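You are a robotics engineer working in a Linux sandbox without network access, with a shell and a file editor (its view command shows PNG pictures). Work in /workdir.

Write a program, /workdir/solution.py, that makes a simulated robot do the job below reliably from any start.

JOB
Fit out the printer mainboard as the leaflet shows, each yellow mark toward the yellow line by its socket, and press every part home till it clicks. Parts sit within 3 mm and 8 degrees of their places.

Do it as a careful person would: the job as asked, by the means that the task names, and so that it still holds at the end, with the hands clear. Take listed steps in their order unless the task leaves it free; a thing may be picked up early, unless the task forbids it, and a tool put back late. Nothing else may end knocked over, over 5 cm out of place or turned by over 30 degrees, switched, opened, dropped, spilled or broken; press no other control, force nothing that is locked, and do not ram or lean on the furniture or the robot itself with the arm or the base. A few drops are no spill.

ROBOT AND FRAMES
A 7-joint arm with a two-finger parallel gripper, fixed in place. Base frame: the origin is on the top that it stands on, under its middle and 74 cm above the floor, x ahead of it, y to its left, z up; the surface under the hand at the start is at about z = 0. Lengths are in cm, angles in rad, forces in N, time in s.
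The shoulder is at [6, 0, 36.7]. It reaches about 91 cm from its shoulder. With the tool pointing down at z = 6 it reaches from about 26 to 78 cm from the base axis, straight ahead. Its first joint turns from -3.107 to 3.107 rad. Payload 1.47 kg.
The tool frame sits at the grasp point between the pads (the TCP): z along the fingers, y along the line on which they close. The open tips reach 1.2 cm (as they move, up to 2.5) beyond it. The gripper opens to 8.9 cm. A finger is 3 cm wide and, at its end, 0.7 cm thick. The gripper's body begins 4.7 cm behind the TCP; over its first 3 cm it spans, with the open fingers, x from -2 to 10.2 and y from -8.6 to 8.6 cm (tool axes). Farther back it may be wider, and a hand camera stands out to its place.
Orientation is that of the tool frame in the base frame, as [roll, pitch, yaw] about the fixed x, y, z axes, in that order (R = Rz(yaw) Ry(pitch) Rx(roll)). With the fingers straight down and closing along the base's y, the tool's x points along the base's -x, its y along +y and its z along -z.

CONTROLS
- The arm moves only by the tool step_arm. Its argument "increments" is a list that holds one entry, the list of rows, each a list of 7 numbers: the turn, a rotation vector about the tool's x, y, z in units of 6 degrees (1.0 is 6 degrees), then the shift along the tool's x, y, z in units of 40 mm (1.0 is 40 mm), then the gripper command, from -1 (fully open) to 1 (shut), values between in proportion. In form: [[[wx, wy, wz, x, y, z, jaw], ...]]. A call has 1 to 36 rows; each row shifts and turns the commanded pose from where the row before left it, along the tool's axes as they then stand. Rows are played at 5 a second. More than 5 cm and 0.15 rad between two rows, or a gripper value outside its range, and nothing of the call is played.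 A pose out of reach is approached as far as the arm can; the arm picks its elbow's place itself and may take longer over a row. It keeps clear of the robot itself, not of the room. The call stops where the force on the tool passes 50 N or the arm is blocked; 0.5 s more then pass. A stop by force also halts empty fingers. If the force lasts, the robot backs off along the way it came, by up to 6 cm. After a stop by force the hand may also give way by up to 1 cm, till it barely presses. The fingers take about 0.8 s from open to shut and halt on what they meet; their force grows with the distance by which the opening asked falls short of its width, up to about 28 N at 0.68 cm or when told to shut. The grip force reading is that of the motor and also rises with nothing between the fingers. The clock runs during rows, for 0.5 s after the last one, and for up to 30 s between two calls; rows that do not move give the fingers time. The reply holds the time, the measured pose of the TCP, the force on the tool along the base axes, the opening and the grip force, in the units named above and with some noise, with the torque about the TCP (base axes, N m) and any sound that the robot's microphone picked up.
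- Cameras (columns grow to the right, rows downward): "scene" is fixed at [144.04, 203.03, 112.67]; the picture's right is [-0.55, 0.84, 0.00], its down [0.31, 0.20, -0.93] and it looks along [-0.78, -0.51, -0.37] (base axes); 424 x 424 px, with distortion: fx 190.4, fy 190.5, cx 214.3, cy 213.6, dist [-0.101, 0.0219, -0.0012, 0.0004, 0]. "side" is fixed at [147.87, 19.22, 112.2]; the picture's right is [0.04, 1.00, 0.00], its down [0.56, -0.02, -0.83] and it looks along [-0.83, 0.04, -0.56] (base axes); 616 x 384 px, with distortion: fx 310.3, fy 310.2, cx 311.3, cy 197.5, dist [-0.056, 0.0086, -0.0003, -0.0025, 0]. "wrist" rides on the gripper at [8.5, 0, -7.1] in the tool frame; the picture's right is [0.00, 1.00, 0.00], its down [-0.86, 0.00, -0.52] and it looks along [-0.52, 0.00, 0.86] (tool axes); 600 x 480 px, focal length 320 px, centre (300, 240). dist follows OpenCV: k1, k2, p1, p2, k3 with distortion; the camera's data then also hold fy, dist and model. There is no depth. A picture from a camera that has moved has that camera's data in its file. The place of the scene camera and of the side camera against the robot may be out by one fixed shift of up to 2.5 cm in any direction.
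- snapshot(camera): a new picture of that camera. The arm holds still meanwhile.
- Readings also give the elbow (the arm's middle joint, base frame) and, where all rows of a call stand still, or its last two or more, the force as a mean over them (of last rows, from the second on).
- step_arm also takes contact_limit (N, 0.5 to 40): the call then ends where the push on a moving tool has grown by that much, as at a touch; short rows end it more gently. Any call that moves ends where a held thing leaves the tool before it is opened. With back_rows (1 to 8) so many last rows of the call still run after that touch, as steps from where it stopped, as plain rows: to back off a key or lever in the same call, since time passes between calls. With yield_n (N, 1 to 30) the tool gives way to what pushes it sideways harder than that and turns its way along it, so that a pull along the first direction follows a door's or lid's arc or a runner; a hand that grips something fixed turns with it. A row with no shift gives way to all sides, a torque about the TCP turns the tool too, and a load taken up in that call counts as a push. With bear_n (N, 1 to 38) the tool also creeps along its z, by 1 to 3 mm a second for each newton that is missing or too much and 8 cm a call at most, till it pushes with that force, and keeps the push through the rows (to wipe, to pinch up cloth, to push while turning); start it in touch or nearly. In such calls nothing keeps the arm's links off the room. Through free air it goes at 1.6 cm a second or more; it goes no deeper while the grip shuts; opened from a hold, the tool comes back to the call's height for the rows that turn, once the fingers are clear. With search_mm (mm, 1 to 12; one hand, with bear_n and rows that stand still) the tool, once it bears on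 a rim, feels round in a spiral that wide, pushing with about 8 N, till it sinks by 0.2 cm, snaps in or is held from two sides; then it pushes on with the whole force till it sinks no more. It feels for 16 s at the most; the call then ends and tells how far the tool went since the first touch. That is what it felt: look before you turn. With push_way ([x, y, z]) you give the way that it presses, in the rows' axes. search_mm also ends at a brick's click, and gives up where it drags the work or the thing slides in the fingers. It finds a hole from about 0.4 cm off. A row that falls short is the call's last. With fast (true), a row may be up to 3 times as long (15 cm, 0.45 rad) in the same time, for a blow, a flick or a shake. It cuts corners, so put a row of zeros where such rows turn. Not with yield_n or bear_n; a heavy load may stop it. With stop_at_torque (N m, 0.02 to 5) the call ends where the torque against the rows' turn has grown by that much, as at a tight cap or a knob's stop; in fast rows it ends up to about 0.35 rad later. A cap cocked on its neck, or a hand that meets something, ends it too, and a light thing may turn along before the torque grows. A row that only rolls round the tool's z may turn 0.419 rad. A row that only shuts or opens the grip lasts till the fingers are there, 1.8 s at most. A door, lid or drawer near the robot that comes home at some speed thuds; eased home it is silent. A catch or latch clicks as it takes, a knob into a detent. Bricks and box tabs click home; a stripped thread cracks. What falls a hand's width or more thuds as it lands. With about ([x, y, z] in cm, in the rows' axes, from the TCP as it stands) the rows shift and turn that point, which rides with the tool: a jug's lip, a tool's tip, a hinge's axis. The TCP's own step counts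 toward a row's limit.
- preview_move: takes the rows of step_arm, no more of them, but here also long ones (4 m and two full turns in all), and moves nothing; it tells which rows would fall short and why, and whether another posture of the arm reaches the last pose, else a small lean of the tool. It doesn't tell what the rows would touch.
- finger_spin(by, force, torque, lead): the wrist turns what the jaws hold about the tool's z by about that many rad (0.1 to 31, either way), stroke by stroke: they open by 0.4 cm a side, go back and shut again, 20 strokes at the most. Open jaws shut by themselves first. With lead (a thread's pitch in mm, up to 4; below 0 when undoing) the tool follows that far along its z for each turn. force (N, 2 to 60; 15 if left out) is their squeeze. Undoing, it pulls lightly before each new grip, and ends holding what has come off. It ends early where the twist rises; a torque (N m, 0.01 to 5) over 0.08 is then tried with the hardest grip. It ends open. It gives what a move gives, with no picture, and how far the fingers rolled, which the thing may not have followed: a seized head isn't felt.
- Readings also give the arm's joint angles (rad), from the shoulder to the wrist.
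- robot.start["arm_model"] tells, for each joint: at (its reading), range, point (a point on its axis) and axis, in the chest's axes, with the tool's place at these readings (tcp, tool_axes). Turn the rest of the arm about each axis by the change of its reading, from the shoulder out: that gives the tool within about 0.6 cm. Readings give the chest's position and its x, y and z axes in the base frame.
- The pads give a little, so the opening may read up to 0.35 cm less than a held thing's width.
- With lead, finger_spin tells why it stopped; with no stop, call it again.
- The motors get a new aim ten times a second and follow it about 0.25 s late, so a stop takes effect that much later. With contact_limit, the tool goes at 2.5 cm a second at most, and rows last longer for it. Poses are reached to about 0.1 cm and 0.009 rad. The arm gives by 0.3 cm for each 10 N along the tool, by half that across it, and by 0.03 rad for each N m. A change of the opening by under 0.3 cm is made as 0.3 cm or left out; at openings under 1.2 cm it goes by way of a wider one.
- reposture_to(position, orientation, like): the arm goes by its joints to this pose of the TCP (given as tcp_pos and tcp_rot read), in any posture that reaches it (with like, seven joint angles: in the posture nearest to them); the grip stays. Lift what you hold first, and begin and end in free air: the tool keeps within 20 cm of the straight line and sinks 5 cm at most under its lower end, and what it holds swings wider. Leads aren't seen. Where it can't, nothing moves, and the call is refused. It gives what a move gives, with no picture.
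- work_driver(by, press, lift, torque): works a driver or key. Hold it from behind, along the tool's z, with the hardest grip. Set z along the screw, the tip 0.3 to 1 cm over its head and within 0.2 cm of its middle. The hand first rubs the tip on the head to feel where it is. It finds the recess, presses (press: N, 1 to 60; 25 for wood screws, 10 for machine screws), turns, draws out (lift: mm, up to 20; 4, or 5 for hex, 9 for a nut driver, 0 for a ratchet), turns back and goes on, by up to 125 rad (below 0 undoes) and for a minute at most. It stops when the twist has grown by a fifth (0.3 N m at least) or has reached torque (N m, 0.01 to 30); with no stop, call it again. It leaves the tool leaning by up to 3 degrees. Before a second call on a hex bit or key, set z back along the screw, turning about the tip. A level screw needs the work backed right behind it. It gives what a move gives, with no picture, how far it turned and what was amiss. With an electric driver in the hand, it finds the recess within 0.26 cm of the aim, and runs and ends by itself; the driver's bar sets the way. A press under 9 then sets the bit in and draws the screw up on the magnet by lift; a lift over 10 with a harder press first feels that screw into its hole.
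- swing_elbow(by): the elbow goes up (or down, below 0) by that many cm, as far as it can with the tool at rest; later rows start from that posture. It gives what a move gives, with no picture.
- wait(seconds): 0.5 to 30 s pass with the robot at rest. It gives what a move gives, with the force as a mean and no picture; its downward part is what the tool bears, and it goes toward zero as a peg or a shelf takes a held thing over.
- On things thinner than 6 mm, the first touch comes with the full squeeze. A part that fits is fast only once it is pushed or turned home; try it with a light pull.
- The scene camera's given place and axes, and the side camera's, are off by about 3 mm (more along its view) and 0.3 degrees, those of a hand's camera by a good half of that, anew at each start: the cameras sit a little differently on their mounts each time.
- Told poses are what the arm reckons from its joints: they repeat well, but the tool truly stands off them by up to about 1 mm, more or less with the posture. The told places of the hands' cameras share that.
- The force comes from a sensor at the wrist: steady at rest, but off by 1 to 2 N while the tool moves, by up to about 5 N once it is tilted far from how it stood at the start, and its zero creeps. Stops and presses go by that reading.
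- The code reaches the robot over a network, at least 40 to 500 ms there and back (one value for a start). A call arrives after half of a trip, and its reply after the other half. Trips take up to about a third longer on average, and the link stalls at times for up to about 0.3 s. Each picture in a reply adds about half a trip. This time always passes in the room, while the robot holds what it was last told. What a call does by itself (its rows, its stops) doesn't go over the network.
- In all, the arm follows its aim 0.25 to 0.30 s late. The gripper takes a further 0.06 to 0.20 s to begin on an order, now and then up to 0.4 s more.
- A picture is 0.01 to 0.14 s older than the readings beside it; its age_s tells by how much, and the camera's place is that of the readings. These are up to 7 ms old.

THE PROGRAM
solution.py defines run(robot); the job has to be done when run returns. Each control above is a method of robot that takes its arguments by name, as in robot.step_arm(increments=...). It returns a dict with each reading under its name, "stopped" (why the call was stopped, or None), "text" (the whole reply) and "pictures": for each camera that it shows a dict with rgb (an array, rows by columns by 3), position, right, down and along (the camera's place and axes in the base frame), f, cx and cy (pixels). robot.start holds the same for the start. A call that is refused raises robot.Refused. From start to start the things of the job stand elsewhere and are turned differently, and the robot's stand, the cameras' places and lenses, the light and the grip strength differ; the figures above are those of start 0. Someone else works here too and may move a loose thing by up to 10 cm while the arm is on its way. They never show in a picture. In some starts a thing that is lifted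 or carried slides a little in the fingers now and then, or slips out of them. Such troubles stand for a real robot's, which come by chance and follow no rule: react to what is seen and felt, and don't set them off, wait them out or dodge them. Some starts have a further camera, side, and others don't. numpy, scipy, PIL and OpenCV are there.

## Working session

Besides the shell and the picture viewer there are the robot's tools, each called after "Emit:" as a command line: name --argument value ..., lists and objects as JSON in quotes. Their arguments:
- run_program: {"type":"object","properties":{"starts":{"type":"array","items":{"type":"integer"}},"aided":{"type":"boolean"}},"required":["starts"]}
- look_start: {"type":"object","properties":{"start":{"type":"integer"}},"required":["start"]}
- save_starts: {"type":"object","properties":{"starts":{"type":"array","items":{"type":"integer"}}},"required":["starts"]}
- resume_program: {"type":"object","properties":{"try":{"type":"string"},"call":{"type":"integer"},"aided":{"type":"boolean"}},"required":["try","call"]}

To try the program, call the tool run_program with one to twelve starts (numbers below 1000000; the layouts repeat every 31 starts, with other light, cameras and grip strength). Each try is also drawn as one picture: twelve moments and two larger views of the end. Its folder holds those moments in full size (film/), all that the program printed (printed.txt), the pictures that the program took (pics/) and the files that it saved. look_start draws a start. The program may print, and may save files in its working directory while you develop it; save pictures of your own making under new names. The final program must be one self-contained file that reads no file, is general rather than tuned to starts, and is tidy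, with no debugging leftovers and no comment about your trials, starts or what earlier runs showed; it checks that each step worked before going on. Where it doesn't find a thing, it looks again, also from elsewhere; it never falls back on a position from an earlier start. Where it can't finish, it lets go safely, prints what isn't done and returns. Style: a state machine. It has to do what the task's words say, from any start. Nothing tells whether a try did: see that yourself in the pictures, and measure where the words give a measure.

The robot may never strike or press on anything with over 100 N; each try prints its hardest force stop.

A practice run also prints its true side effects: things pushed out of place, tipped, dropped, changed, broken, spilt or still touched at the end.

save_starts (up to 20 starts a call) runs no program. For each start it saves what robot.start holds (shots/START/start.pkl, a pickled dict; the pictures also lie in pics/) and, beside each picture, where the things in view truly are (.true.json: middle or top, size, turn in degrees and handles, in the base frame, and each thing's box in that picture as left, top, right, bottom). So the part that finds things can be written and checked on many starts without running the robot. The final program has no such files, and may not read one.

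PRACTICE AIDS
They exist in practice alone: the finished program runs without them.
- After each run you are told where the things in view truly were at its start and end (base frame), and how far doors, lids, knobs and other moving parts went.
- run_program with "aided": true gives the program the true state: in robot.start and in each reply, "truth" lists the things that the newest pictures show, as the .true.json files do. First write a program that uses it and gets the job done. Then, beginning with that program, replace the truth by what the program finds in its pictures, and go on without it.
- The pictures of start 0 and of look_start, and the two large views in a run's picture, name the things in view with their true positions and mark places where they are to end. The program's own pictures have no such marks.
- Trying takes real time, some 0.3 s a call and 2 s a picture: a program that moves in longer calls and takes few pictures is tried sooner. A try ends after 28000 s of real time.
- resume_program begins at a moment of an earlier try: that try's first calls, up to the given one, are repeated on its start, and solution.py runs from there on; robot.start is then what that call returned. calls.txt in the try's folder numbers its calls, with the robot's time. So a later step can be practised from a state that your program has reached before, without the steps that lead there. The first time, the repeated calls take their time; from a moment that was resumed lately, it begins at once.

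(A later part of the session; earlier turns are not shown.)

Emit:
run_program --starts '[4,6,10,15,19,22,28,8]' --aided true

```text
start 4: the program ran to its end; ended at 2588 s after 1500 calls; force stops 0; side effects: none; picture: runs/020_start4/film.png
truly, at the start (base frame, cm): stepper driver middle [25.0, -37.5, 2.9], turned -180.0 degrees; stepper driver middle [19.2, -37.5, 2.9], turned -180.0 degrees; stepper driver middle [13.4, -37.5, 2.9], turned -90.0 degrees; stepper driver middle [19.2, -30.5, 2.9], turned 90.0 degrees; stepper driver middle [13.4, -30.5, 2.9], turned -180.0 degrees; plug-in relay middle [62.8, -37.5, 3.0], turned -180.0 degrees; red fuse middle [62.8, -23.5, 2.8], turned -180.0 degrees; blue fuse middle [62.8, -30.5, 2.8], turned -90.0 degrees; purple processor module middle [57.0, -34.4, 2.7], turned -90.0 degrees; teal radio module middle [25.0, -30.5, 2.6], turned -180.0 degrees; green terminal plug middle [68.6, -37.5, 3.0], turned -180.0 degrees; green terminal plug middle [68.6, -23.4, 3.0], turned -180.0 degrees; screen module middle [22.0, -23.5, 2.6], turned -180.0 degrees; menu wheel middle [20.6, -16.3, 0.8], turned -176.0 degrees; mainboard leaflet middle [31.5, -55.1, 13.3], turned 179.0 degrees; printer mainboard middle [41.0, -29.0, 2.8], turned -180.0 degrees
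truly, at the end (base frame, cm): stepper driver middle [40.6, -33.6, 3.9], turned 180.0 degrees; stepper driver middle [43.4, -33.6, 3.9], turned -180.0 degrees; stepper driver middle [37.8, -33.6, 3.9], turned 180.0 degrees; stepper driver middle [32.2, -33.6, 3.9], turned 180.0 degrees; stepper driver middle [35.0, -33.6, 3.9], turned -180.0 degrees; plug-in relay middle [46.8, -33.4, 3.9], turned 0.0 degrees; red fuse middle [46.8, -29.0, 3.8], turned -180.0 degrees; blue fuse middle [46.8, -24.6, 3.7], turned 180.0 degrees; purple processor module middle [40.9, -29.0, 3.7], turned -180.0 degrees; teal radio module middle [33.6, -29.0, 3.6], turned 180.0 degrees; green terminal plug middle [50.4, -29.0, 3.9], turned -180.0 degrees; green terminal plug middle [50.4, -24.5, 3.9], turned -180.0 degrees; green terminal plug middle [50.4, -33.4, 3.9], turned 180.0 degrees; screen module middle [40.2, -24.4, 3.6], turned 180.0 degrees; menu wheel middle [33.2, -24.6, 4.0], turned 2.0 degrees; printer mainboard middle [41.0, -29.0, 2.8], turned -180.0 degrees
truly, parts that move: brown mailer front wall turns from 90 (shut) to 0 (open) degrees: 0 at the start, 0 to 0 on the way, 0 at the end
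All parts are pressed home.

start 6: the program ran to its end; ended at 2668 s after 1737 calls; force stops 0; side effects: none; picture: runs/020_start6/film.png
truly, at the start (base frame, cm): stepper driver middle [60.0, -22.5, 2.9], turned 0.0 degrees; stepper driver middle [65.8, -22.5, 2.9], turned 0.0 degrees; stepper driver middle [71.6, -22.5, 2.9], turned 90.0 degrees; stepper driver middle [65.8, -29.5, 2.9], turned -90.0 degrees; stepper driver middle [71.6, -29.5, 2.9], turned 0.0 degrees; teal radio module middle [60.0, -29.5, 2.6], turned 0.0 degrees; screen module middle [63.0, -36.5, 2.6], turned 0.0 degrees; menu wheel middle [63.9, -47.0, 0.9], turned -120.0 degrees; printer mainboard middle [44.0, -31.0, 2.8], turned 0.0 degrees; mainboard kit board middle [44.0, -29.5, 1.3], turned 0.0 degrees; mainboard leaflet middle [46.9, -4.8, 13.3], turned 2.0 degrees; gift tray middle [44.0, -32.0, -17.5], turned 0.0 degrees
truly, at the end (base frame, cm): stepper driver middle [42.4, -26.1, 3.9], turned 0.0 degrees; stepper driver middle [45.2, -26.1, 3.9], turned 0.0 degrees; stepper driver middle [48.0, -26.1, 3.9], turned 0.0 degrees; stepper driver middle [50.8, -26.0, 3.9], turned 0.0 degrees; stepper driver middle [53.6, -26.0, 3.9], turned 0.0 degrees; plug-in relay middle [39.0, -26.3, 3.9], turned -180.0 degrees; red fuse middle [39.0, -30.7, 3.7], turned 0.0 degrees; blue fuse middle [39.0, -35.1, 3.7], turned 3.0 degrees; purple processor module middle [45.0, -30.7, 3.7], turned 0.0 degrees; teal radio module middle [52.3, -30.6, 3.6], turned 0.0 degrees; green terminal plug middle [35.4, -26.3, 3.9], turned 0.0 degrees; green terminal plug middle [35.4, -30.7, 3.9], turned 0.0 degrees; green terminal plug middle [35.4, -35.1, 3.9],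 turned 0.0 degrees; screen module middle [45.6, -35.3, 3.6], turned 0.0 degrees; menu wheel middle [52.6, -35.0, 4.0], turned 18.0 degrees; printer mainboard middle [44.8, -30.7, 2.8], turned 0.0 degrees
truly, parts that move: brown mailer front wall turns from 90 (shut) to 0 (open) degrees: 0 at the start, 0 to 0 on the way, 0 at the end
All parts are pressed home.

start 10: the program ran to its end; ended at 2930 s after 1646 calls; force stops 0; side effects: none; picture: runs/020_start10/film.png
truly, at the start (base frame, cm): stepper driver middle [60.0, -22.5, 2.9], turned 0.0 degrees; stepper driver middle [65.8, -22.5, 2.9], turned 0.0 degrees; stepper driver middle [71.6, -22.5, 2.9], turned 90.0 degrees; stepper driver middle [65.8, -29.5, 2.9], turned -90.0 degrees; stepper driver middle [71.6, -29.5, 2.9], turned 0.0 degrees; teal radio module middle [60.0, -29.5, 2.6], turned 0.0 degrees; screen module middle [63.0, -36.5, 2.6], turned 0.0 degrees; menu wheel middle [60.7, -41.8, 0.8], turned -119.0 degrees; mainboard leaflet middle [46.2, -5.8, 13.3], turned 0.0 degrees; printer mainboard middle [44.0, -31.0, 2.8], turned 0.0 degrees; mainboard kit board middle [44.0, -29.5, 1.3], turned 0.0 degrees
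truly, at the end (base frame, cm): stepper driver middle [47.2, -26.5, 3.9], turned 0.0 degrees; stepper driver middle [41.6, -26.5, 3.9], turned 0.0 degrees; stepper driver middle [44.4, -26.5, 3.9], turned 0.0 degrees; stepper driver middle [52.8, -26.5, 3.9], turned 0.0 degrees; stepper driver middle [50.0, -26.5, 3.9], turned 0.0 degrees; plug-in relay middle [38.2, -26.7, 3.9], turned -180.0 degrees; red fuse middle [38.2, -31.1, 3.7], turned 0.0 degrees; blue fuse middle [38.2, -35.5, 3.7], turned 0.0 degrees; purple processor module middle [44.1, -31.1, 3.7], turned 0.0 degrees; teal radio module middle [51.4, -31.1, 3.6], turned 0.0 degrees; green terminal plug middle [34.6, -26.7, 4.0], turned 0.0 degrees; green terminal plug middle [34.6, -35.5, 3.9], turned 0.0 degrees; green terminal plug middle [34.6, -31.1, 3.9], turned 0.0 degrees; screen module middle [44.8, -35.7, 3.6], turned 0.0 degrees; menu wheel middle [51.8, -35.5, 4.0], turned -38.0 degrees; printer mainboard middle [44.0, -31.1, 2.8], turned 0.0 degrees
truly, parts that move: brown mailer front wall turns from 90 (shut) to 0 (open) degrees: 0 at the start, 0 to 0 on the way, 0 at the end
All parts are pressed home.

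start 15: the program ran to its end; ended at 2507 s after 1585 calls; force stops 1, the hardest at 243 N; side effects: none; picture: runs/020_start15/film.png
truly, at the start (base frame, cm): plug-in relay middle [57.8, -32.5, 3.0], turned -180.0 degrees; red fuse middle [57.8, -18.5, 2.8], turned -180.0 degrees; blue fuse middle [57.8, -25.5, 2.8], turned -90.0 degrees; purple processor module middle [52.0, -29.4, 2.7], turned -90.0 degrees; green terminal plug middle [63.6, -32.5, 3.0], turned -180.0 degrees; green terminal plug middle [63.6, -25.5, 3.0], turned -90.0 degrees; green terminal plug middle [63.6, -18.4, 3.0], turned -180.0 degrees; printer mainboard middle [36.0, -24.0, 2.8], turned -180.0 degrees; mainboard kit board middle [36.0, -25.5, 1.3], turned -180.0 degrees
truly, at the end (base frame, cm): stepper driver middle [38.5, -28.6, 3.9], turned 180.0 degrees; stepper driver middle [35.7, -28.7, 3.9], turned -180.0 degrees; stepper driver middle [27.3, -28.7, 3.9], turned -180.0 degrees; stepper driver middle [32.9, -28.7, 3.9], turned -180.0 degrees; stepper driver middle [30.1, -28.7, 3.9], turned -180.0 degrees; plug-in relay middle [41.9, -28.5, 3.9], turned -179.0 degrees; red fuse middle [41.9, -24.1, 3.7], turned 180.0 degrees; blue fuse middle [41.9, -19.7, 3.8], turned -180.0 degrees; purple processor module middle [36.0, -24.1, 3.7], turned 180.0 degrees; teal radio module middle [28.7, -24.1, 3.6], turned 180.0 degrees; green terminal plug middle [45.5, -24.0, 3.9], turned 180.0 degrees; green terminal plug middle [45.5, -19.7, 3.9], turned -179.0 degrees; green terminal plug middle [45.5, -28.4, 3.9], turned -180.0 degrees; screen module middle [35.3, -19.4, 3.6], turned -180.0 degrees; menu wheel middle [28.3, -19.7, 4.0], turned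 146.0 degrees; printer mainboard middle [36.1, -24.1, 2.8], turned -180.0 degrees
truly, parts that move: brown mailer right inner wall turns from 90 (shut) to 0 (open) degrees: 0 at the start, 0 to 0 on the way, 0 at the end; brown mailer right outer wall turns from 90 (shut) to 0 (open) degrees: -0 at the start, -0 to -0 on the way, -0 at the end; brown mailer back wall turns from 90 (shut) to 0 (open) degrees: -0 at the start, -0 to -0 on the way, -0 at the end; brown mailer front wall turns from 90 (shut) to 0 (open) degrees: 0 at the start, 0 to 0 on the way, 0 at the end; brown mailer left outer wall turns from 90 (shut) to 0 (open) degrees: -0 at the start, -0 to -0 on the way, -0 at the end; brown mailer left inner wall turns from 90 (shut) to 0 (open) degrees: 0 at the start, 0 to 0 on the way, 0 at the end
All parts are pressed home.

start 19: the program ran to its end; ended at 3057 s after 1847 calls; force stops 0; side effects: none; picture: runs/020_start19/film.png
truly, at the start (base frame, cm): stepper driver middle [58.3, 26.5, 2.9], turned 45.0 degrees; stepper driver middle [62.4, 30.6, 2.9], turned 45.0 degrees; stepper driver middle [66.5, 34.7, 2.9], turned 135.0 degrees; stepper driver middle [67.4, 25.7, 2.9], turned -45.0 degrees; stepper driver middle [71.5, 29.8, 2.9], turned 45.0 degrees; purple processor module middle [37.9, 1.7, 2.7], turned 135.0 degrees; teal radio module middle [63.3, 21.6, 2.6], turned 45.0 degrees; screen module middle [70.3, 18.8, 2.6], turned 45.0 degrees; menu wheel middle [76.8, 19.7, 2.2], turned 61.0 degrees; mainboard leaflet middle [30.4, 22.5, 13.3], turned 43.0 degrees; printer mainboard middle [53.0, 9.2, 2.8], turned 45.0 degrees; mainboard kit board middle [52.0, 10.3, 1.3], turned 45.0 degrees
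truly, at the end (base frame, cm): stepper driver middle [48.0, 10.7, 3.9], turned 45.0 degrees; stepper driver middle [50.0, 12.6, 3.9], turned 45.0 degrees; stepper driver middle [51.9, 14.6, 3.9], turned 45.0 degrees; stepper driver middle [53.9, 16.6, 3.9], turned 45.0 degrees; stepper driver middle [55.9, 18.6, 3.9], turned 45.0 degrees; plug-in relay middle [45.8, 8.1, 3.9], turned 45.0 degrees; red fuse middle [48.9, 5.0, 3.7], turned 45.0 degrees; blue fuse middle [52.0, 1.9, 3.7], turned -135.0 degrees; purple processor module middle [53.1, 9.2, 3.7], turned 45.0 degrees; teal radio module middle [58.2, 14.4, 3.6], turned 45.0 degrees; green terminal plug middle [43.2, 5.5, 4.0], turned 45.0 degrees; green terminal plug middle [46.3, 2.4, 3.9], turned 45.0 degrees; green terminal plug middle [49.5, -0.7, 3.9], turned -135.0 degrees; screen module middle [56.8, 6.4, 3.6], turned 45.0 degrees; menu wheel middle [61.6, 11.6, 4.0], turned 81.0 degrees; printer mainboard middle [53.0, 9.1, 2.8], turned 45.0 degrees
truly, parts that move: brown mailer front wall turns from 90 (shut) to 0 (open) degrees: 0 at the start, 0 to 0 on the way, 0 at the end
All parts are pressed home.

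start 22: the program ran to its end; ended at 2074 s after 1322 calls; force stops 0; side effects: none; picture: runs/020_start22/film.png
truly, at the start (base frame, cm): stepper driver middle [20.0, -37.5, 2.9], turned -180.0 degrees; stepper driver middle [14.2, -37.5, 2.9], turned -180.0 degrees; stepper driver middle [8.4, -37.5, 2.9], turned -90.0 degrees; stepper driver middle [14.2, -30.5, 2.9], turned 90.0 degrees; stepper driver middle [8.4, -30.5, 2.9], turned -180.0 degrees; plug-in relay middle [57.8, -37.5, 3.0], turned -180.0 degrees; red fuse middle [57.8, -23.5, 2.8], turned -180.0 degrees; blue fuse middle [57.8, -30.5, 2.8], turned -90.0 degrees; purple processor module middle [52.0, -34.4, 2.7], turned -90.0 degrees; teal radio module middle [20.0, -30.5, 2.6], turned -180.0 degrees; green terminal plug middle [63.6, -37.5, 3.0], turned -180.0 degrees; green terminal plug middle [63.6, -30.5, 3.0], turned -90.0 degrees; green terminal plug middle [63.6, -23.4, 3.0], turned -180.0 degrees; screen module middle [17.0, -23.5, 2.6], turned -180.0 degrees; menu wheel middle [18.3, -19.8, 2.2], turned 174.0 degrees; mainboard leaflet middle [33.2, -53.9, 13.3], turned -179.0 degrees
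truly, at the end (base frame, cm): stepper driver middle [35.6, -33.5, 3.9], turned 180.0 degrees; stepper driver middle [38.4, -33.5, 3.9], turned 180.0 degrees; stepper driver middle [32.8, -33.4, 3.9], turned 180.0 degrees; stepper driver middle [27.2, -33.4, 3.9], turned 179.0 degrees; stepper driver middle [30.0, -33.4, 3.9], turned 180.0 degrees; plug-in relay middle [41.8, -33.3, 3.9], turned -1.0 degrees; red fuse middle [41.8, -28.9, 3.7], turned -1.0 degrees; blue fuse middle [41.9, -24.5, 3.8], turned 180.0 degrees; purple processor module middle [35.9, -28.9, 3.7], turned 180.0 degrees; teal radio module middle [28.6, -28.8, 3.6], turned 179.0 degrees; green terminal plug middle [45.5, -24.5, 3.9], turned 180.0 degrees; green terminal plug middle [45.4, -28.9, 3.9], turned 180.0 degrees; green terminal plug middle [45.4, -33.3, 3.9], turned -180.0 degrees; screen module middle [35.3, -24.3, 3.6], turned 180.0 degrees; menu wheel middle [28.3, -24.4, 4.0], turned 111.0 degrees; printer mainboard middle [36.0, -28.9, 2.8], turned 180.0 degrees
truly, parts that move: brown mailer front wall turns from 90 (shut) to 0 (open) degrees: 0 at the start, 0 to 0 on the way, 0 at the end
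All parts are pressed home.

start 28: the program ran to its end; ended at 2777 s after 1567 calls; force stops 0; side effects: none; picture: runs/020_start28/film.png
truly, at the start (base frame, cm): stepper driver middle [20.0, -32.5, 2.9], turned -180.0 degrees; stepper driver middle [14.2, -32.5, 2.9], turned -180.0 degrees; stepper driver middle [14.2, -25.5, 2.9], turned 90.0 degrees; plug-in relay middle [57.8, -32.5, 3.0], turned -180.0 degrees; red fuse middle [57.8, -18.5, 2.8], turned -180.0 degrees; blue fuse middle [57.8, -25.5, 2.8], turned -90.0 degrees; purple processor module middle [52.0, -29.4, 2.7], turned -90.0 degrees; teal radio module middle [20.0, -25.5, 2.6], turned -180.0 degrees; green terminal plug middle [63.6, -32.5, 3.0], turned -180.0 degrees; green terminal plug middle [63.6, -25.5, 3.0], turned -90.0 degrees; green terminal plug middle [63.6, -18.4, 3.0], turned -180.0 degrees; screen module middle [17.0, -18.5, 2.6], turned -180.0 degrees; menu wheel middle [14.0, -14.6, 2.2], turned 178.0 degrees; mainboard leaflet middle [46.4, -49.8, 13.3], turned -177.0 degrees; printer mainboard middle [36.0, -24.0, 2.8], turned -180.0 degrees; mainboard kit board middle [36.0, -25.5, 1.3], turned -180.0 degrees
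truly, at the end (base frame, cm): red fuse middle [41.8, -23.9, 3.7], turned 0.0 degrees; blue fuse middle [41.8, -19.6, 3.7], turned 0.0 degrees; purple processor module middle [35.9, -23.9, 3.7], turned -180.0 degrees; teal radio module middle [28.6, -23.9, 3.6], turned 180.0 degrees; green terminal plug middle [45.4, -23.9, 3.9], turned 180.0 degrees; green terminal plug middle [45.4, -19.6, 4.0], turned 0.0 degrees; screen module middle [35.2, -19.3, 3.6], turned 180.0 degrees; printer mainboard middle [36.0, -23.9, 2.8], turned -180.0 degrees; mainboard kit board middle [36.0, -25.5, 1.3], turned -180.0 degrees; mainboard leaflet middle [46.4, -49.8, 13.3], turned -177.0 degrees; gift tray middle [36.0, -23.0, -17.5], turned -180.0 degrees
truly, parts that move: brown mailer front wall turns from 90 (shut) to 0 (open) degrees: 0 at the start, 0 to 0 on the way, 0 at the end; brown mailer left inner wall turns from 90 (shut) to 0 (open) degrees: 0 at the start, 0 to 0 on the way, 0 at the end
All parts are pressed home.

start 8: the program ran to its end; ended at 2850 s after 1731 calls; force stops 0; side effects: none; picture: runs/020_start8/film.png
truly, at the start (base frame, cm): plug-in relay middle [62.8, -32.5, 3.0], turned -180.0 degrees; red fuse middle [62.8, -18.5, 2.8], turned -180.0 degrees; blue fuse middle [62.8, -25.5, 2.8], turned -90.0 degrees; purple processor module middle [57.0, -29.4, 2.7], turned -90.0 degrees; green terminal plug middle [68.6, -32.5, 3.0], turned -180.0 degrees; green terminal plug middle [68.6, -25.5, 3.0], turned -90.0 degrees; green terminal plug middle [68.6, -18.4, 3.0], turned -180.0 degrees; screen module middle [22.0, -18.5, 2.6], turned -180.0 degrees
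truly, at the end (base frame, cm): stepper driver middle [34.9, -28.6, 3.9], turned -180.0 degrees; stepper driver middle [40.5, -28.6, 3.9], turned 180.0 degrees; stepper driver middle [32.1, -28.6, 3.9], turned -180.0 degrees; stepper driver middle [43.3, -28.6, 3.9], turned -180.0 degrees; stepper driver middle [37.7, -28.6, 3.9], turned 180.0 degrees; plug-in relay middle [46.7, -28.4, 3.9], turned -180.0 degrees; red fuse middle [46.7, -24.0, 3.8], turned 180.0 degrees; blue fuse middle [46.7, -19.6, 3.8], turned -179.0 degrees; purple processor module middle [40.8, -24.0, 3.7], turned 180.0 degrees; teal radio module middle [33.5, -24.0, 3.6], turned 180.0 degrees; green terminal plug middle [50.3, -24.0, 3.9], turned 180.0 degrees; green terminal plug middle [50.3, -19.6, 4.0], turned -180.0 degrees; green terminal plug middle [50.3, -28.5, 3.9], turned -179.0 degrees; screen module middle [40.1, -19.4, 3.6], turned 180.0 degrees; menu wheel middle [33.1, -19.6, 4.0], turned 67.0 degrees; printer mainboard middle [40.9, -24.0, 2.8], turned 180.0 degrees
truly, parts that move: brown mailer left inner wall turns from 90 (shut) to 0 (open) degrees: 0 at the start, 0 to 0 on the way, 0 at the end
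All parts are pressed home.
```

```bash
cd /workdir && ls runs | tail -20 && python3 dev/sum.py runs/020_* 2>&1 | cut -c1-220 | head -120
```

```text
018_start30
018_start5
019_start0
019_start1
019_start24
019_start26
019_start3
019_start30
019_start4
019_start6
019_start7
019_start9
020_start10
020_start15
020_start19
020_start22
020_start28
020_start4
020_start6
020_start8
10 t2930 F23 All parts are pressed  0: Slipped L90>flat L0 * |1: Slipped L61>flat L0 * |3: Slipped L180>flat L102>flat L0 * |5: Slipped L180>flat L121>flatx4 L0 * |6: Slipped L177>flat L180>flat L0 * |7: Slipped L114>fla
15 t2507 F27 All parts are pressed  0: Slipped L90>flat L0 * |1: Slipped L121>flatx4 L0 T[0.23 -.06 .02]0 * |3: Slipped L51>flat L0 T[-.22 -.01 .09]0 * |4: h-.13 * |5: Slipped L94>flat L95>flat L0 * |6: Slipped L162>flat
19 t3057 F27 All parts are pressed  0: Slipped L90>flat L90>flat L0 * |1: Slipped L121>flatROUGH Slipped L121>flatROUGH Slipped L94>flatROUGH L95>flat L0 * |3: Slipped L0 * |5: Slipped L102>flat L102>flat Slipped L102>fl
22 t2074 F29 All parts are pressed  0: Slipped L80 -.45 press RIM0.46 press * |1: Slipped L90(WRONG 103 .2)>flat L0 * |3: Slipped L96>flat L0 h-.16 * |5: Slipped L94>flat L0 * |6: Slipped L180>flat L180>flat L0 * |7: Sli
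28 t2777 F27 All parts are pressed  pre:  missing ['menu wheel'] |0: Slipped L90>flat L0 * |1: Slipped L110>flat L121>flat L121>flat L122>flat Slipped L101>flat L0 * |3: Slipped L94>flat L0 * |5: Slipped L121>flat L122>f
4 t2588 F26 All parts are pressed  0: Slipped L90>flat L0 * |1: Slipped L94>flat L94>flat L0 * |3: Slipped L103>flat L0 * |5: Slipped L102>flat L102>flat Blocked('a move fell s after_block L103>flat L0 * |6: Slipped L180
6 t2668 F27 All parts are pressed  0: Slipped L90>flat L0 * |1: Slipped L101>flatROUGH L101>flat L0 h-.22 * |3: Slipped L121>flat Slipped L101>flat L0 h-.18 * |5: Slipped L90>flat Slipped L98>flat L0 * |6: Slipped L180>f
8 t2850 F39 All parts are pressed  pre:  missing ['menu wheel'] |0: Slipped L180>flat L90>flat L0 * |1: Slipped L100>flat L100>flat L0 h-.12 * |3: Slipped L102>flat Slipped L180>flat L121>flat L0 * |5: Slipped L100>flat 
```

```bash
cd /workdir && wc -l src/*.py && cat src/f_job.py
```

```text
   84 src/a_head.py
  270 src/b_model.py
  356 src/c_vision.py
  163 src/d_arm.py
  241 src/e_plan.py
  552 src/f_job.py
 1666 total
# ---------------------------------------------------------------- the job

@dataclass(eq=False)
class Part:
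    """One part to be fitted. Its poses are in the kit's frame."""
    kind: Kind
    seat: np.ndarray                                # its socket in the mainboard's frame
    socket: np.ndarray = field(default_factory=pose)
    place: np.ndarray = None                        # where it was last seen, or left
    foams: list = field(default_factory=list)       # pads that it can be stood in
    home: bool = False


class Job:
    """The state machine. Each state is a method that returns the next state, or None at the end."""

    TRAVEL_HEIGHT = 13.0    # of the TCP
    PICKS = 14              # per part
    SOFT, LIGHT, FIRM = 2.5, 17.0, 36.0     # pushes
    # Where a part is tried, one after another, across and along the line on which the fingers close.
    FEELS = [(0, 0), (0, 0), (0.25, 0), (-0.25, 0), (0, 0.2), (0, -0.2), (0.45, 0), (-0.45, 0)]

    def __init__(self, robot):
        self.robot, self.arm = robot, Arm(robot)
        self.kinematics = self.arm.kinematics
        self.parts = [Part(kind, level(x, y, kind.seat)) for kind in KINDS for x, y in kind.sockets]
        self.kit, self.leaflet, self.board, self.foams = None, None, np.eye(4), []
        self.mount = inverse(self.arm.tool) @ camera_pose(robot.start["pictures"]["wrist"])
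        self.gains = np.ones(3)
        self.part = self.move = None
        self.held = None                    # the part's pose in the tool frame
        self.unloaded = np.zeros(3)         # the force reading just before the part was taken
        self.pressed = self.reviewed = False
        self.picks = self.setbacks = 0
        self.shunned = []                   # tool poses that did not serve
        self.misses = []                    # where the present part seemed to be, but could not be taken

    def run(self):
        state = self.seek_kit
        while state:
            try:
                state = state()
            except Slipped:
                state = self.after_slip
            except (Blocked, KitMoved) as setback:
                self.setbacks += 1
                if self.setbacks > 25:
                    break
                state = self.seek_kit if isinstance(setback, KitMoved) else self.after_block
        self.finish()

    # ------------------------------------------------------------ what is known

    def scene(self, without=None):
        things = [(TRAY, np.eye(4)), (MAINBOARD, self.board)] + self.foams + [
            (part.kind.shape, part.place) for part in self.parts if part is not without and part.place is not None]
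        # Till the leaflet has been seen, all the space behind the tray counts as taken by it.
        leaflets = [self.kit @ pose((x, 13.5, 0)) @ LEANING for x in (-12, 12)]
        return [(shape, self.kit @ place) for shape, place in things] + [
            (LEAFLET, T) for T in (leaflets if self.leaflet is None else [self.leaflet])]

    def around(self, shape):
        return [thing for thing in self.scene(self.part) if thing[0] is not shape]

    def note_board(self, T):
        """Notes where the mainboard is. Goals and fitted parts share the sockets' poses, and follow."""
        self.board = inverse(self.kit) @ T
        for part in self.parts:
            part.socket[:] = self.board @ part.seat

    def planner(self):
        return Planner(self.kinematics, Terrain(self.scene(self.part)), self.kit, self.shunned)

    def note_place(self, T):
        """Notes where the present part is; a round one is given its handiest turn."""
        place = inverse(self.kit) @ T
        if self.part.kind.turns > 2:
            centre, z = apply(place, self.part.kind.shape.centre), place[:3, 2]
            z = UP * np.sign(z[2]) if abs(z[2]) > 0.985 else unit(z * (1, 1, abs(z[2]) > 0.15))
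            x = np.array([1.0, 0, 0]) if abs(z[2]) == 1 else unit(np.cross(UP, z))
            place = pose(centre, np.column_stack([x, np.cross(z, x), z])) @ pose(-self.part.kind.shape.centre)
        self.part.place = place

    def in_socket(self, part, lean, height):
        x, y, z = part.place[:3, 3] - part.socket[:3, 3]
        turned = abs(wrap(heading(part.place) * part.kind.turns)) / part.kind.turns
        return np.hypot(x, y) < 0.2 and z < height and tilt(part.place) < lean and turned < 0.14

    def in_foam(self):
        return any(distance(self.part.place, foam) < 0.5 for foam in self.part.foams)

    def way_out(self):
        """The level shift that draws the held part out from under an edge, if it lies under one."""
        terrain, place = Terrain(self.scene(self.part)), self.arm.aim @ self.held
        points, normals, _, areas = self.part.kind.shape.surface
        shifts = np.array([(r * np.cos(a), r * np.sin(a), 0) for r in (0, 0.3, 0.6, 1, 1.5) for a in circle(16)])
        part = apply(place, points) + normals @ place[:3, :3].T * (0.2, 0.2, 0) + shifts[:, None]
        fingers = apply(self.arm.aim, both_fingers(FINGER, self.arm.opening + 0.2)) + shifts[:, None]
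        covered = np.sqrt((terrain.height(part) > part[..., 2] + 0.25) @ areas)
        costs = covered + 0.2 * np.linalg.norm(shifts, axis=1) + 9 * (terrain.clearance(fingers) < -0.1)
        return shifts[0 if self.in_foam() or costs.min() > covered[0] else costs.argmin()]

    # ------------------------------------------------------------ moving and looking

    def aloft(self, tool):
        """The tool pose, raised till the held part passes over everything on the kit."""
        return raised(tool, max(0, 6 - apply(tool @ self.held, self.part.kind.shape.corners)[..., 2].min()))

    def clear(self, terrain, joints):
        tool = self.kinematics.forward(joints)[0]
        points = [apply(tool, np.vstack([HAND, grid((-2, 2), (-2, 2), [4.5])])), self.kinematics.underside(joints)]
        if self.arm.held_width:
            # A held part may swing round in the fingers.
            tip = fingertip(self.arm.opening) * UP
            reach = np.linalg.norm(apply(self.held, self.part.kind.shape.corners) - tip, axis=-1).max()
            points.append(apply(tool, tip) + reach * grid(cells(5), cells(5), [-1]) - UP)
        return terrain.clearance(np.vstack(points), berth=2) > 0.5

    def rise(self, height):
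        if self.arm.tool[2, 3] < height - 0.5:
            self.arm.glide(raised(self.arm.aim, height - self.arm.aim[2, 3]))

    def route(self, terrain, target):
        """A height at which the swing over to a target is clear, and the joints at its end; else None."""
        for height in self.TRAVEL_HEIGHT + np.array([0, 2, 5, 9, 16, 24, -3]):
            ends = [raised(T, max(0, height - T[2, 3])) for T in (self.arm.tool, target)]
            start, end = (self.kinematics.posture(T, seed) for T, seed in zip(ends, (self.arm.joints, None)))
            start = self.arm.joints if start is None else start
            if end is not None and all(self.clear(terrain, joints) for joints in np.linspace(start, end, 14)[2:-1]):
                return height, end
        return None

    def travel(self, target):
        """Goes up, swings over to above the target and comes down; by way of the mainboard if it has to."""
        terrain = Terrain(self.scene())
        stops = [target]
        if not self.route(terrain, target):
            middle = apply(self.kit, (0, -4, self.TRAVEL_HEIGHT))
            stops.insert(0, pointing_down(middle, self.kinematics.azimuth(middle)))
        for stop in stops:
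            route = self.route(terrain, stop)
            if not route:
                raise Blocked("no clear way")
            height, joints = route
            self.rise(height)
            self.arm.swing(raised(stop, max(0, height - stop[2, 3])), joints)
        if height > target[2, 3] + 0.1:
            self.arm.go(target)

    def viewpoint(self, point, yaw, span, slant):
        """A tool pose from which the camera sees a point from span away, leaning if it has to."""
        terrain = Terrain(self.scene())
        upright = pointing_down((0, 0, 0), yaw) @ pose((span * np.sin(slant) - 8.5, 0, 7.1 - span * np.cos(slant)))
        for lean in (0, 0.15, -0.15, 0.3, -0.3, 0.5, -0.5, 0.7):
            target = pose(point, lean * np.cross(UP, self.kinematics.inward(point))) @ upright
            joints = self.kinematics.posture(target)
            if joints is not None and self.clear(terrain, joints) and self.route(terrain, target):
                return target
        return None

    def snapshot(self):
        self.arm.settle()
        picture = self.robot.snapshot(camera="wrist")["pictures"]["wrist"]
        view = View(picture, self.arm.tool, self.mount, self.arm.opening)
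        view.rgb *= self.gains
        return view

    def look(self):
        """Takes a picture, and brings the poses of the tray and the mainboard up to date with it."""
        view = self.snapshot()
        view.balance(self.scene(self.part))
        places = []
        for shape, T in self.scene()[:2]:
            view.expect(self.around(shape))
            guess = level(*T[:2, 3], 0, heading(T))
            count = len(view.outline(shape, guess)[0])
            if count > 25:
                fitted, edges = fit(shape, guess, [view], (0.2, 0.2, 0.04, 0.001, 0.001, 0.01), (14, 8, 4, 2))
                if shape is MAINBOARD and count > 150 and edges < 0.4:
                    raise KitMoved
                T = fitted if edges > 0.5 else T
            places.append(T)
        self.kit = places[0]
        self.note_board(places[1])
        view.expect(self.scene(self.part))
        return view

    def look_around(self, point, count, span, slant, first=0.0):
        """Views of a point from that many sides."""
        yaws = self.kinematics.azimuth(point) + first + circle(count) - circle(count).mean()
        views = []
        for yaw in yaws[::1 if self.arm.joints[6] > 0 else -1]:
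            target = self.viewpoint(point, yaw, span, slant)
            if target is not None:
                self.travel(target)
                views.append(self.look())
        return views

    def glimpses(self, part, views):
        """The poses that a loose part may have by these views, the likeliest first."""
        kind, terrain = part.kind, Terrain(self.scene(part))
        others = set(kind.shape.paint) - {PAINT["mixed"], PAINT["hole"]}
        spots = [spot for view in views
                 for spot in view.spots(kind.paints, 0.7, 0.3, 4 * kind.shape.radius ** 2, others)]
        points = [point for point in merged(spots)
                  if (np.abs(apply(inverse(self.kit), point)) < (55, 36, 7)).all() and terrain.height(point) < 7]
        near = self.kit @ (part.socket if part.place is None else part.place)
        points.sort(key=lambda point: distance(pose(point), near))
        sightings = [find_loose(kind.shape, point, views, terrain, self.likely(part)) for point in points[:8]]
        sightings.sort(key=lambda seen: -seen.merit / (8 + distance(seen.place, near)))
        return [seen.place for seen in sightings if seen.sure]

    def likely(self, part):
        return [self.kit @ place for place in [part.socket] + part.foams]

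    def sight_held(self, view):
        """Looks whether the part has slid down in the fingers, and notes it if so."""
        shape, guess = self.part.kind.shape, view.tool @ self.held
        view.expect(self.scene(self.part), IN_SHADE)
        shifts = np.linspace(-1.1, 0.5, 33)
        turns = np.tile(guess[:3, :3], (len(shifts), 1, 1))
        gains = view.evidence(shape, turns, guess[:3, 3] + np.outer(shifts, UP))[0]
        shifted = raised(guess, shifts[(gains - 0.3 * np.abs(shifts)).argmax()])
        seen = sight(shape, shifted, [view], 0.003 + 0.2 * np.r_[np.abs(guess[2, :3]), 0, 0, 0], (4, 3, 2))
        if seen.edges > 0.5 and distance(seen.place, guess) > 0.12:
            self.held = inverse(view.tool) @ seen.place

    def push(self, target, light, firm, wiggle=0.0):
        """Pushes the part down, step by step, toward a tool pose; tells whether it went in.

        The force stays light as long as the part stands high and has not begun to sink. Where it
        stands high or binds, the hand circles by the wiggle, so that the pins find their way.
        """
        arm, stroke = self.arm, self.part.kind.stroke
        arm.go(raised(target, stroke + 0.7))
        zero, inward = arm.force, self.kinematics.inward(target[:3, 3])
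        arm.glide(raised(target, stroke + 0.2), stride=0.2, contact_limit=4)
        aside, force, met, sway = np.zeros(3), np.zeros(3), None, 0.0
        for depth in np.arange(arm.aim[2, 3] - target[2, 3] - 0.3, -2.8, -0.2):
            # The arm flexes outward under load, so its aim has to move inward.
            aside += 0.008 * force * (1, 1, 0)
            aim, before = pose(aside + 0.026 * max(force[2], 0) * inward + depth * UP) @ target, arm.tool
            loop = [pose((sway * np.cos(a), sway * np.sin(a), 0)) @ aim for a in circle(8) if sway]
            if not arm.glide(*loop, aim, pressing=True):
                break
            force, short = arm.force - zero, arm.tool[2, 3] - target[2, 3]
            if arm.clicked or short < -0.4:
                break
            if force[2] > self.SOFT:
                met = min(short, stroke) if met is None else met
                high = short > stroke - 0.25
                stuck = high and met - short < 0.1
                skid = max(np.hypot(*(arm.tool - before)[:2, 3]) / (0.2 + wiggle / 2),
                           np.hypot(*(arm.tool - target)[:2, 3]) / (0.4 + wiggle / 2))
                if skid > 1 or force[2] > (light if stuck else firm):
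                    return not stuck
                sway = wiggle if high else wiggle / 2 * (force[2] > 24)
        return arm.clicked or met is not None

    # ------------------------------------------------------------ states

    def seek_kit(self):
        """Looks down from high up, in one direction after another, till the kit is seen."""
        self.rise(42)
        for yaw, reach in ((-0.5, 52), (0.4, 52), (1.0, 52), (-1.1, 52), (-0.4, 40), (0.6, 40), (0.0, 60)):
            target = pose(self.kinematics.shoulder * (1, 1, 0)) @ level(0, 0, 0, yaw) @ pointing_down((reach, 0, 42), 0)
            self.arm.swing(target, self.kinematics.posture(target))
            view = self.snapshot()
            gains = view.greying()
            view.rgb *= gains
            seen = find_kit(view)
            if seen and seen.edges > 0.65:
                self.kit, self.gains = level(*seen.place[:2, 3], 0, heading(seen.place)), self.gains * gains
                if self.arm.held_width:
                    return self.carry
                return self.locate if self.part else self.calibrate
        return None

    def calibrate(self):
        """Finds how the camera sits on the hand, from views of the mainboard all round."""
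        middle, views = apply(self.kit, (0, 0, BOARD_TOP)), []
        for turn in (-2.3, -0.8, 0.8, 2.3):
            target = self.viewpoint(middle, self.kinematics.azimuth(middle) + turn, 19, 0.33)
            if target is not None:
                self.travel(target)
                views.append(self.snapshot())
                views[-1].balance(self.scene())
                views[-1].expect(self.around(MAINBOARD))
        board, edges = fit(MAINBOARD, self.kit, views, (1, 1, 0.03, 0.001, 0.001, 0.05),
                           (20, 14, 9, 6, 4, 3, 2), mount_play=(0.2, 0.2, 0.3, 0.005, 0.005, 0.005))
        if edges < 0.65:
            raise KitMoved
        self.mount = inverse(views[0].tool) @ views[0].camera
        self.kit = board
        self.note_board(board)
        return self.next_part if self.foams else self.survey

    def survey(self):
        """Finds the leaflet, and the parts on both sides of the mainboard, most of them in foam pads."""
        views = [view for side in SIDES
                 for view in self.look_around(apply(self.kit, (side * 21.5, 1.5, FOAM_TOP)), 3, 27, 0.27)]
        for view in views:
            view.expect(self.around(LEAFLET))
        self.leaflet = find_leaflet(self.kit, views)
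        for kind in sorted((kind for kind in KINDS if kind.foam), key=lambda kind: -kind.shape.radius):
            for view in views:
                view.expect(self.scene())
            for part, T in zip([part for part in self.parts if part.kind is kind], find_packed(kind, views)):
                part.place = inverse(self.kit) @ T
                part.foams = [part.place]
                self.foams.append((foam_shape(kind), part.place))
        for view in views:
            view.expect(self.scene())
        for part in self.parts:
            for T in self.glimpses(part, views)[:1] if not part.kind.foam else ():
                part.place = inverse(self.kit) @ T
        return self.next_part

    def next_part(self):
        self.part = next((part for part in self.parts if not part.home), None)
        self.move, self.picks, self.pressed, self.misses = None, 0, False, []
        if not self.part:
            return None if self.reviewed else self.review
        if self.part.place is self.part.socket:
            return self.press
        packed = self.part.foams and self.part.place is self.part.foams[0]
        return self.approach if packed else self.locate

    def locate(self):
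        """Searches for the part, first where it was last, and measures its pose from three sides."""
        part, shape = self.part, self.part.kind.shape
        self.arm.set_opening(7, wait=False)
        stations = [(x, y, 1) for y in (-10, 4, -22) for x in (22, 0, -22)]
        stations += [(side * x, y, 0) for x, y in ((40, -4), (34, 16)) for side in SIDES]
        if part.place is not None:
            stations = [part.place[:3, 3]] * 2 + sorted(stations, key=lambda s: distance(pose(s), part.place))
        for count, station in enumerate(stations * 2):
            views = self.look_around(apply(self.kit, station), 1, 32, 0.27, first=(0, 1.6, -1.6, 2.6)[count % 4])
            for T in self.glimpses(part, views)[:3]:
                # What has deceived thrice gets its turn only after all other places.
                if count < len(stations) and sum(distance(T, miss) < 2 for miss in self.misses) == 3:
                    continue
                point = apply(T, shape.centre)
                close = self.look_around(point, 3, 19, 0.45)
                close += views * (len(close) < 3)
                seen = find_loose(shape, point, close, Terrain(self.scene(part)), self.likely(part))
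                if seen.sure and len(close) > 1:
                    self.note_place(seen.place)
                    return self.judge
        return None

    def judge(self):
        """Decides what the part, as it has just been seen, still needs."""
        part = self.part
        self.picks += 1
        if self.picks > self.PICKS:
            return None
        low = 0.25 if self.pressed else part.kind.stroke - 0.1
        return self.press if self.in_socket(part, 0.15, low) else self.approach

    def approach(self):
        """Plans a grasp, goes above it and, where the camera sees the part from there, checks it."""
        part = self.part
        self.move = self.planner().next_move(part)
        if not self.move:
            self.misses.append(self.kit @ part.place)
            return self.locate
        grasp = self.kit @ part.place @ self.move.spin @ self.move.grasp
        self.travel(raised(grasp, self.TRAVEL_HEIGHT - grasp[2, 3]))
        self.arm.set_opening(self.move.width + self.move.gaps[0])
        if tilt(grasp) > 2.85 and tilt(part.place) < 0.1:
            view = self.look()
            seen = sight(part.kind.shape, self.kit @ part.place, [view], (0.2, 0.2, 0.01, 0.004, 0.004, 0.03))
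            if seen.edges < 0.5:
                return self.locate
            self.note_place(seen.place)
        return self.grip

    def grip(self):
        arm, move = self.arm, self.move
        place = self.kit @ self.part.place @ move.spin
        grasp = place @ move.grasp
        way = unit(UP - grasp[2, 1] * grasp[:3, 1])
        arm.go(pose(2.5 * way) @ grasp)
        self.unloaded = arm.force
        if arm.glide(pose(0.3 * way) @ grasp, stride=0.3, contact_limit=5):
            arm.glide(grasp, stride=0.12, pressing=arm.force[2] > self.unloaded[2] + 2)
            arm.set_opening(0)
            if abs(arm.opening - move.width) < 0.25 or move.rough and arm.opening > 0.3:
                arm.held_width = arm.opening
                x, _, z = (inverse(arm.tool) @ grasp)[:3, 3]
                self.held = pose((x, 0, z)) @ inverse(move.grasp)
                self.pressed = False
                # A part that sticks in its socket is only set straight: lifting it might lift the board.
                lodged = self.in_socket(self.part, 0.25, self.part.kind.stroke + 0.1)
                return self.insert if lodged and move.goal.what == "socket" else self.lift
            arm.set_opening(arm.opening + move.gaps[0])
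        self.shunned.append(grasp)
        self.misses.append(place)
        return self.locate

    def lift(self):
        """Lifts the part in two stages, and sets it back where the weight tells that more has come along."""
        arm, grasp = self.arm, self.arm.aim
        free = pose(self.way_out()) @ grasp
        for stage in ([raised(free, 0.05), raised(free, 0.7)], [raised(free, 1.2), self.aloft(raised(free, 1.2))]):
            arm.glide(*stage, stride=1)
            if arm.force[2] < self.unloaded[2] - 1.5:
                arm.settle()
            if arm.force[2] < self.unloaded[2] - 1.5 and not self.in_foam():
                arm.glide(grasp, stride=0.3, contact_limit=10)
                arm.set_opening(self.move.width + self.move.gaps[0])
                self.shunned += [grasp] * 3
                return self.locate
        return self.carry

    def carry(self):
        """Brings the part over its goal."""
        arm = self.arm
        start, end = self.aloft(arm.aim), self.aloft(self.kit @ self.move.goal.place @ inverse(self.held))
        self.rise(start[2, 3])
        joints = self.kinematics.posture(end)
        if joints is None or min(tilt(start), tilt(end)) < 2.7 or start[2, 3] > 20:
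            self.travel(end)
            return self.align
        # Turn the way round that keeps the last joint within its range.
        turn = joints[0] - joints[6] - self.kinematics.azimuth(start[:3, 3]) + arm.joints[6]
        turn += wrap(heading(end) - heading(start) - turn)
        rest = twist(inverse(level(0, 0, 0, turn) @ start) @ end)[3:]
        count = int(max(distance(start, end) / 2.8, (abs(turn) + np.linalg.norm(rest)) / 0.13)) + 1
        arm.go(*[pose(start[:3, 3] + share * (end - start)[:3, 3], share * turn * UP)
                 @ pose(turn=start[:3, :3]) @ pose(turn=share * rest) for share in np.arange(1, count + 1) / count])
        return self.align

    def align(self):
        """Looks at the goal, and at the part in the fingers, just before it is set in."""
        if self.move.goal.what == "flat":
            return self.set_down
        self.sight_held(self.look())
        return self.insert

    def set_down(self):
        target = raised(self.kit @ self.move.goal.place @ inverse(self.held), self.move.fall)
        self.shunned.append(target)
        self.arm.go(raised(target, 1.2))
        self.arm.glide(raised(target, -0.1), stride=0.12, contact_limit=3)
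        return self.let_go

    def insert(self):
        """Pushes the part in; where its pins stay on the rim, it looks again and feels around."""
        arm, move = self.arm, self.move
        arm.clicked = False
        for count, (x, y) in enumerate(self.FEELS):
            target = self.kit @ move.goal.place @ inverse(self.held)
            target[:3, 3] += x * np.cross(UP, target[:3, 1]) + y * target[:3, 1]
            if move.goal.what == "foam":
                entered = self.push(target, self.LIGHT / 2, self.SOFT, wiggle=0.4)
            else:
                entered = self.push(target, self.FIRM if count == 1 else self.LIGHT, self.FIRM, wiggle=0.4)
                entered = arm.clicked or entered and arm.tool[2, 3] < target[2, 3] + 0.3
            if entered:
                return self.let_go
            arm.glide(arm.tool, pressing=True)
            arm.go(raised(arm.tool, 0.5), raised(arm.tool, 2 if count == 0 else 0.7))
            if count == 0:
                self.sight_held(self.look())
        raise Blocked("the part does not go in")

    def let_go(self):
        """Takes the load off the part, so that it can't spring away, and opens the fingers."""
        arm = self.arm
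        self.part.place = inverse(self.kit) @ arm.tool @ self.held
        arm.glide(raised(arm.tool, 0.1 * (self.move.goal.what == "socket" and not arm.clicked)), pressing=True)
        arm.set_opening(arm.opening + self.move.gaps[1])
        arm.glide(raised(arm.aim, 1), raised(arm.aim, 2), raised(arm.aim, max(3, self.TRAVEL_HEIGHT - arm.aim[2, 3])))
        return self.check if self.move.goal.what == "socket" else self.locate

    def check(self):
        """A part that was heard going home is done; else it looks how the part sits."""
        part = self.part
        if self.arm.clicked:
            part.place, part.home = part.socket, True
            return self.next_part
        view = self.look()
        seen = max((sight(part.kind.shape, self.kit @ raised(part.socket, height), [view],
                          (0.04, 0.04, 0.15, 0.03, 0.03, 0.03), (4, 3, 2)) for height in (0, 0.3, 0.6)),
                   key=lambda sighting: sighting.merit)
        self.note_place(seen.place)
        return self.judge if seen.edges > 0.6 and self.in_socket(part, 0.15, part.kind.stroke - 0.1) else self.locate

    def press(self):
        """Presses on the part with the shut fingertips."""
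        arm, part, planner = self.arm, self.part, self.planner()
        crown = apply(self.kit @ part.socket, part.kind.crown) + fingertip(0) * UP
        targets = [pointing_down(crown, heading(self.kit) + yaw) for yaw in circle(4)]
        target = min(targets, key=lambda T: planner.strain(T) - 5 * min(planner.room(T, np.zeros((1, 3)), [0])[0], 0.3))
        self.travel(raised(target, 3))
        arm.set_opening(0)
        arm.clicked, self.pressed = False, True
        self.push(target, self.LIGHT, self.FIRM + 4)
        # A part that bears the full force all the way down has clicked before.
        arm.clicked |= arm.force[2] > 30 and abs(arm.tool[2, 3] - target[2, 3]) < 0.25
        arm.go(raised(arm.tool, 0.5), raised(arm.tool, self.TRAVEL_HEIGHT - arm.tool[2, 3]))
        return self.check

    def after_slip(self):
        self.part.place = inverse(self.kit) @ level(*self.arm.tool[:2, 3], BOARD_TOP)
        self.arm.set_opening(self.move.width + self.move.gaps[1])
        return self.locate

    def after_block(self):
        """Shuns the pose that was not reached. A held part is tried once more, then taken back."""
        part, move = self.part, self.move
        if self.arm.held_width:
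            self.shunned.append(self.kit @ move.goal.place @ move.grasp)
            if move.retried:
                what = "foam" if move.goal.what == "socket" else "flat"
                move.goal, move.fall = Goal(part.place @ move.spin, what), 0
            move.retried = True
            return self.carry
        if move:
            self.shunned.append(self.kit @ part.place @ move.spin @ move.grasp)
        return self.locate if part else self.seek_kit

    def review(self):
        """Looks over the whole board once more; a part that is in doubt will be pressed again."""
        views = self.look_around(apply(self.kit, (0, 0, SEAT)), 2, 24, 0.27)
        for part in self.parts:
            for view in views:
                view.expect(self.scene(part))
            seen = sight(part.kind.shape, self.kit @ part.socket, views, (0.1, 0.1, 0.2, 0.05, 0.05, 0.05), (4, 3, 2))
            part.place = inverse(self.kit) @ seen.place
            part.home = seen.edges > 0.45 and self.in_socket(part, 0.12, 0.25) and not self.arm.popped
            part.place = part.socket
        self.reviewed = True
        return self.next_part

    def finish(self):
        """Sets down what is still held, takes the hand clear and reports."""
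        try:
            if self.arm.held_width:
                self.arm.glide(raised(self.arm.aim, -self.arm.aim[2, 3]), stride=0.4, contact_limit=3)
                self.arm.set_opening(self.arm.opening + 1)
            self.rise(22)
        except (Blocked, Slipped):
            print("The hand could not be taken clear.")
        missing = [part.kind.name for part in self.parts if not part.home]
        print("Not done: " + ", ".join(missing) if missing else "All parts are pressed home.")


def run(robot):
    Job(robot).run()
```

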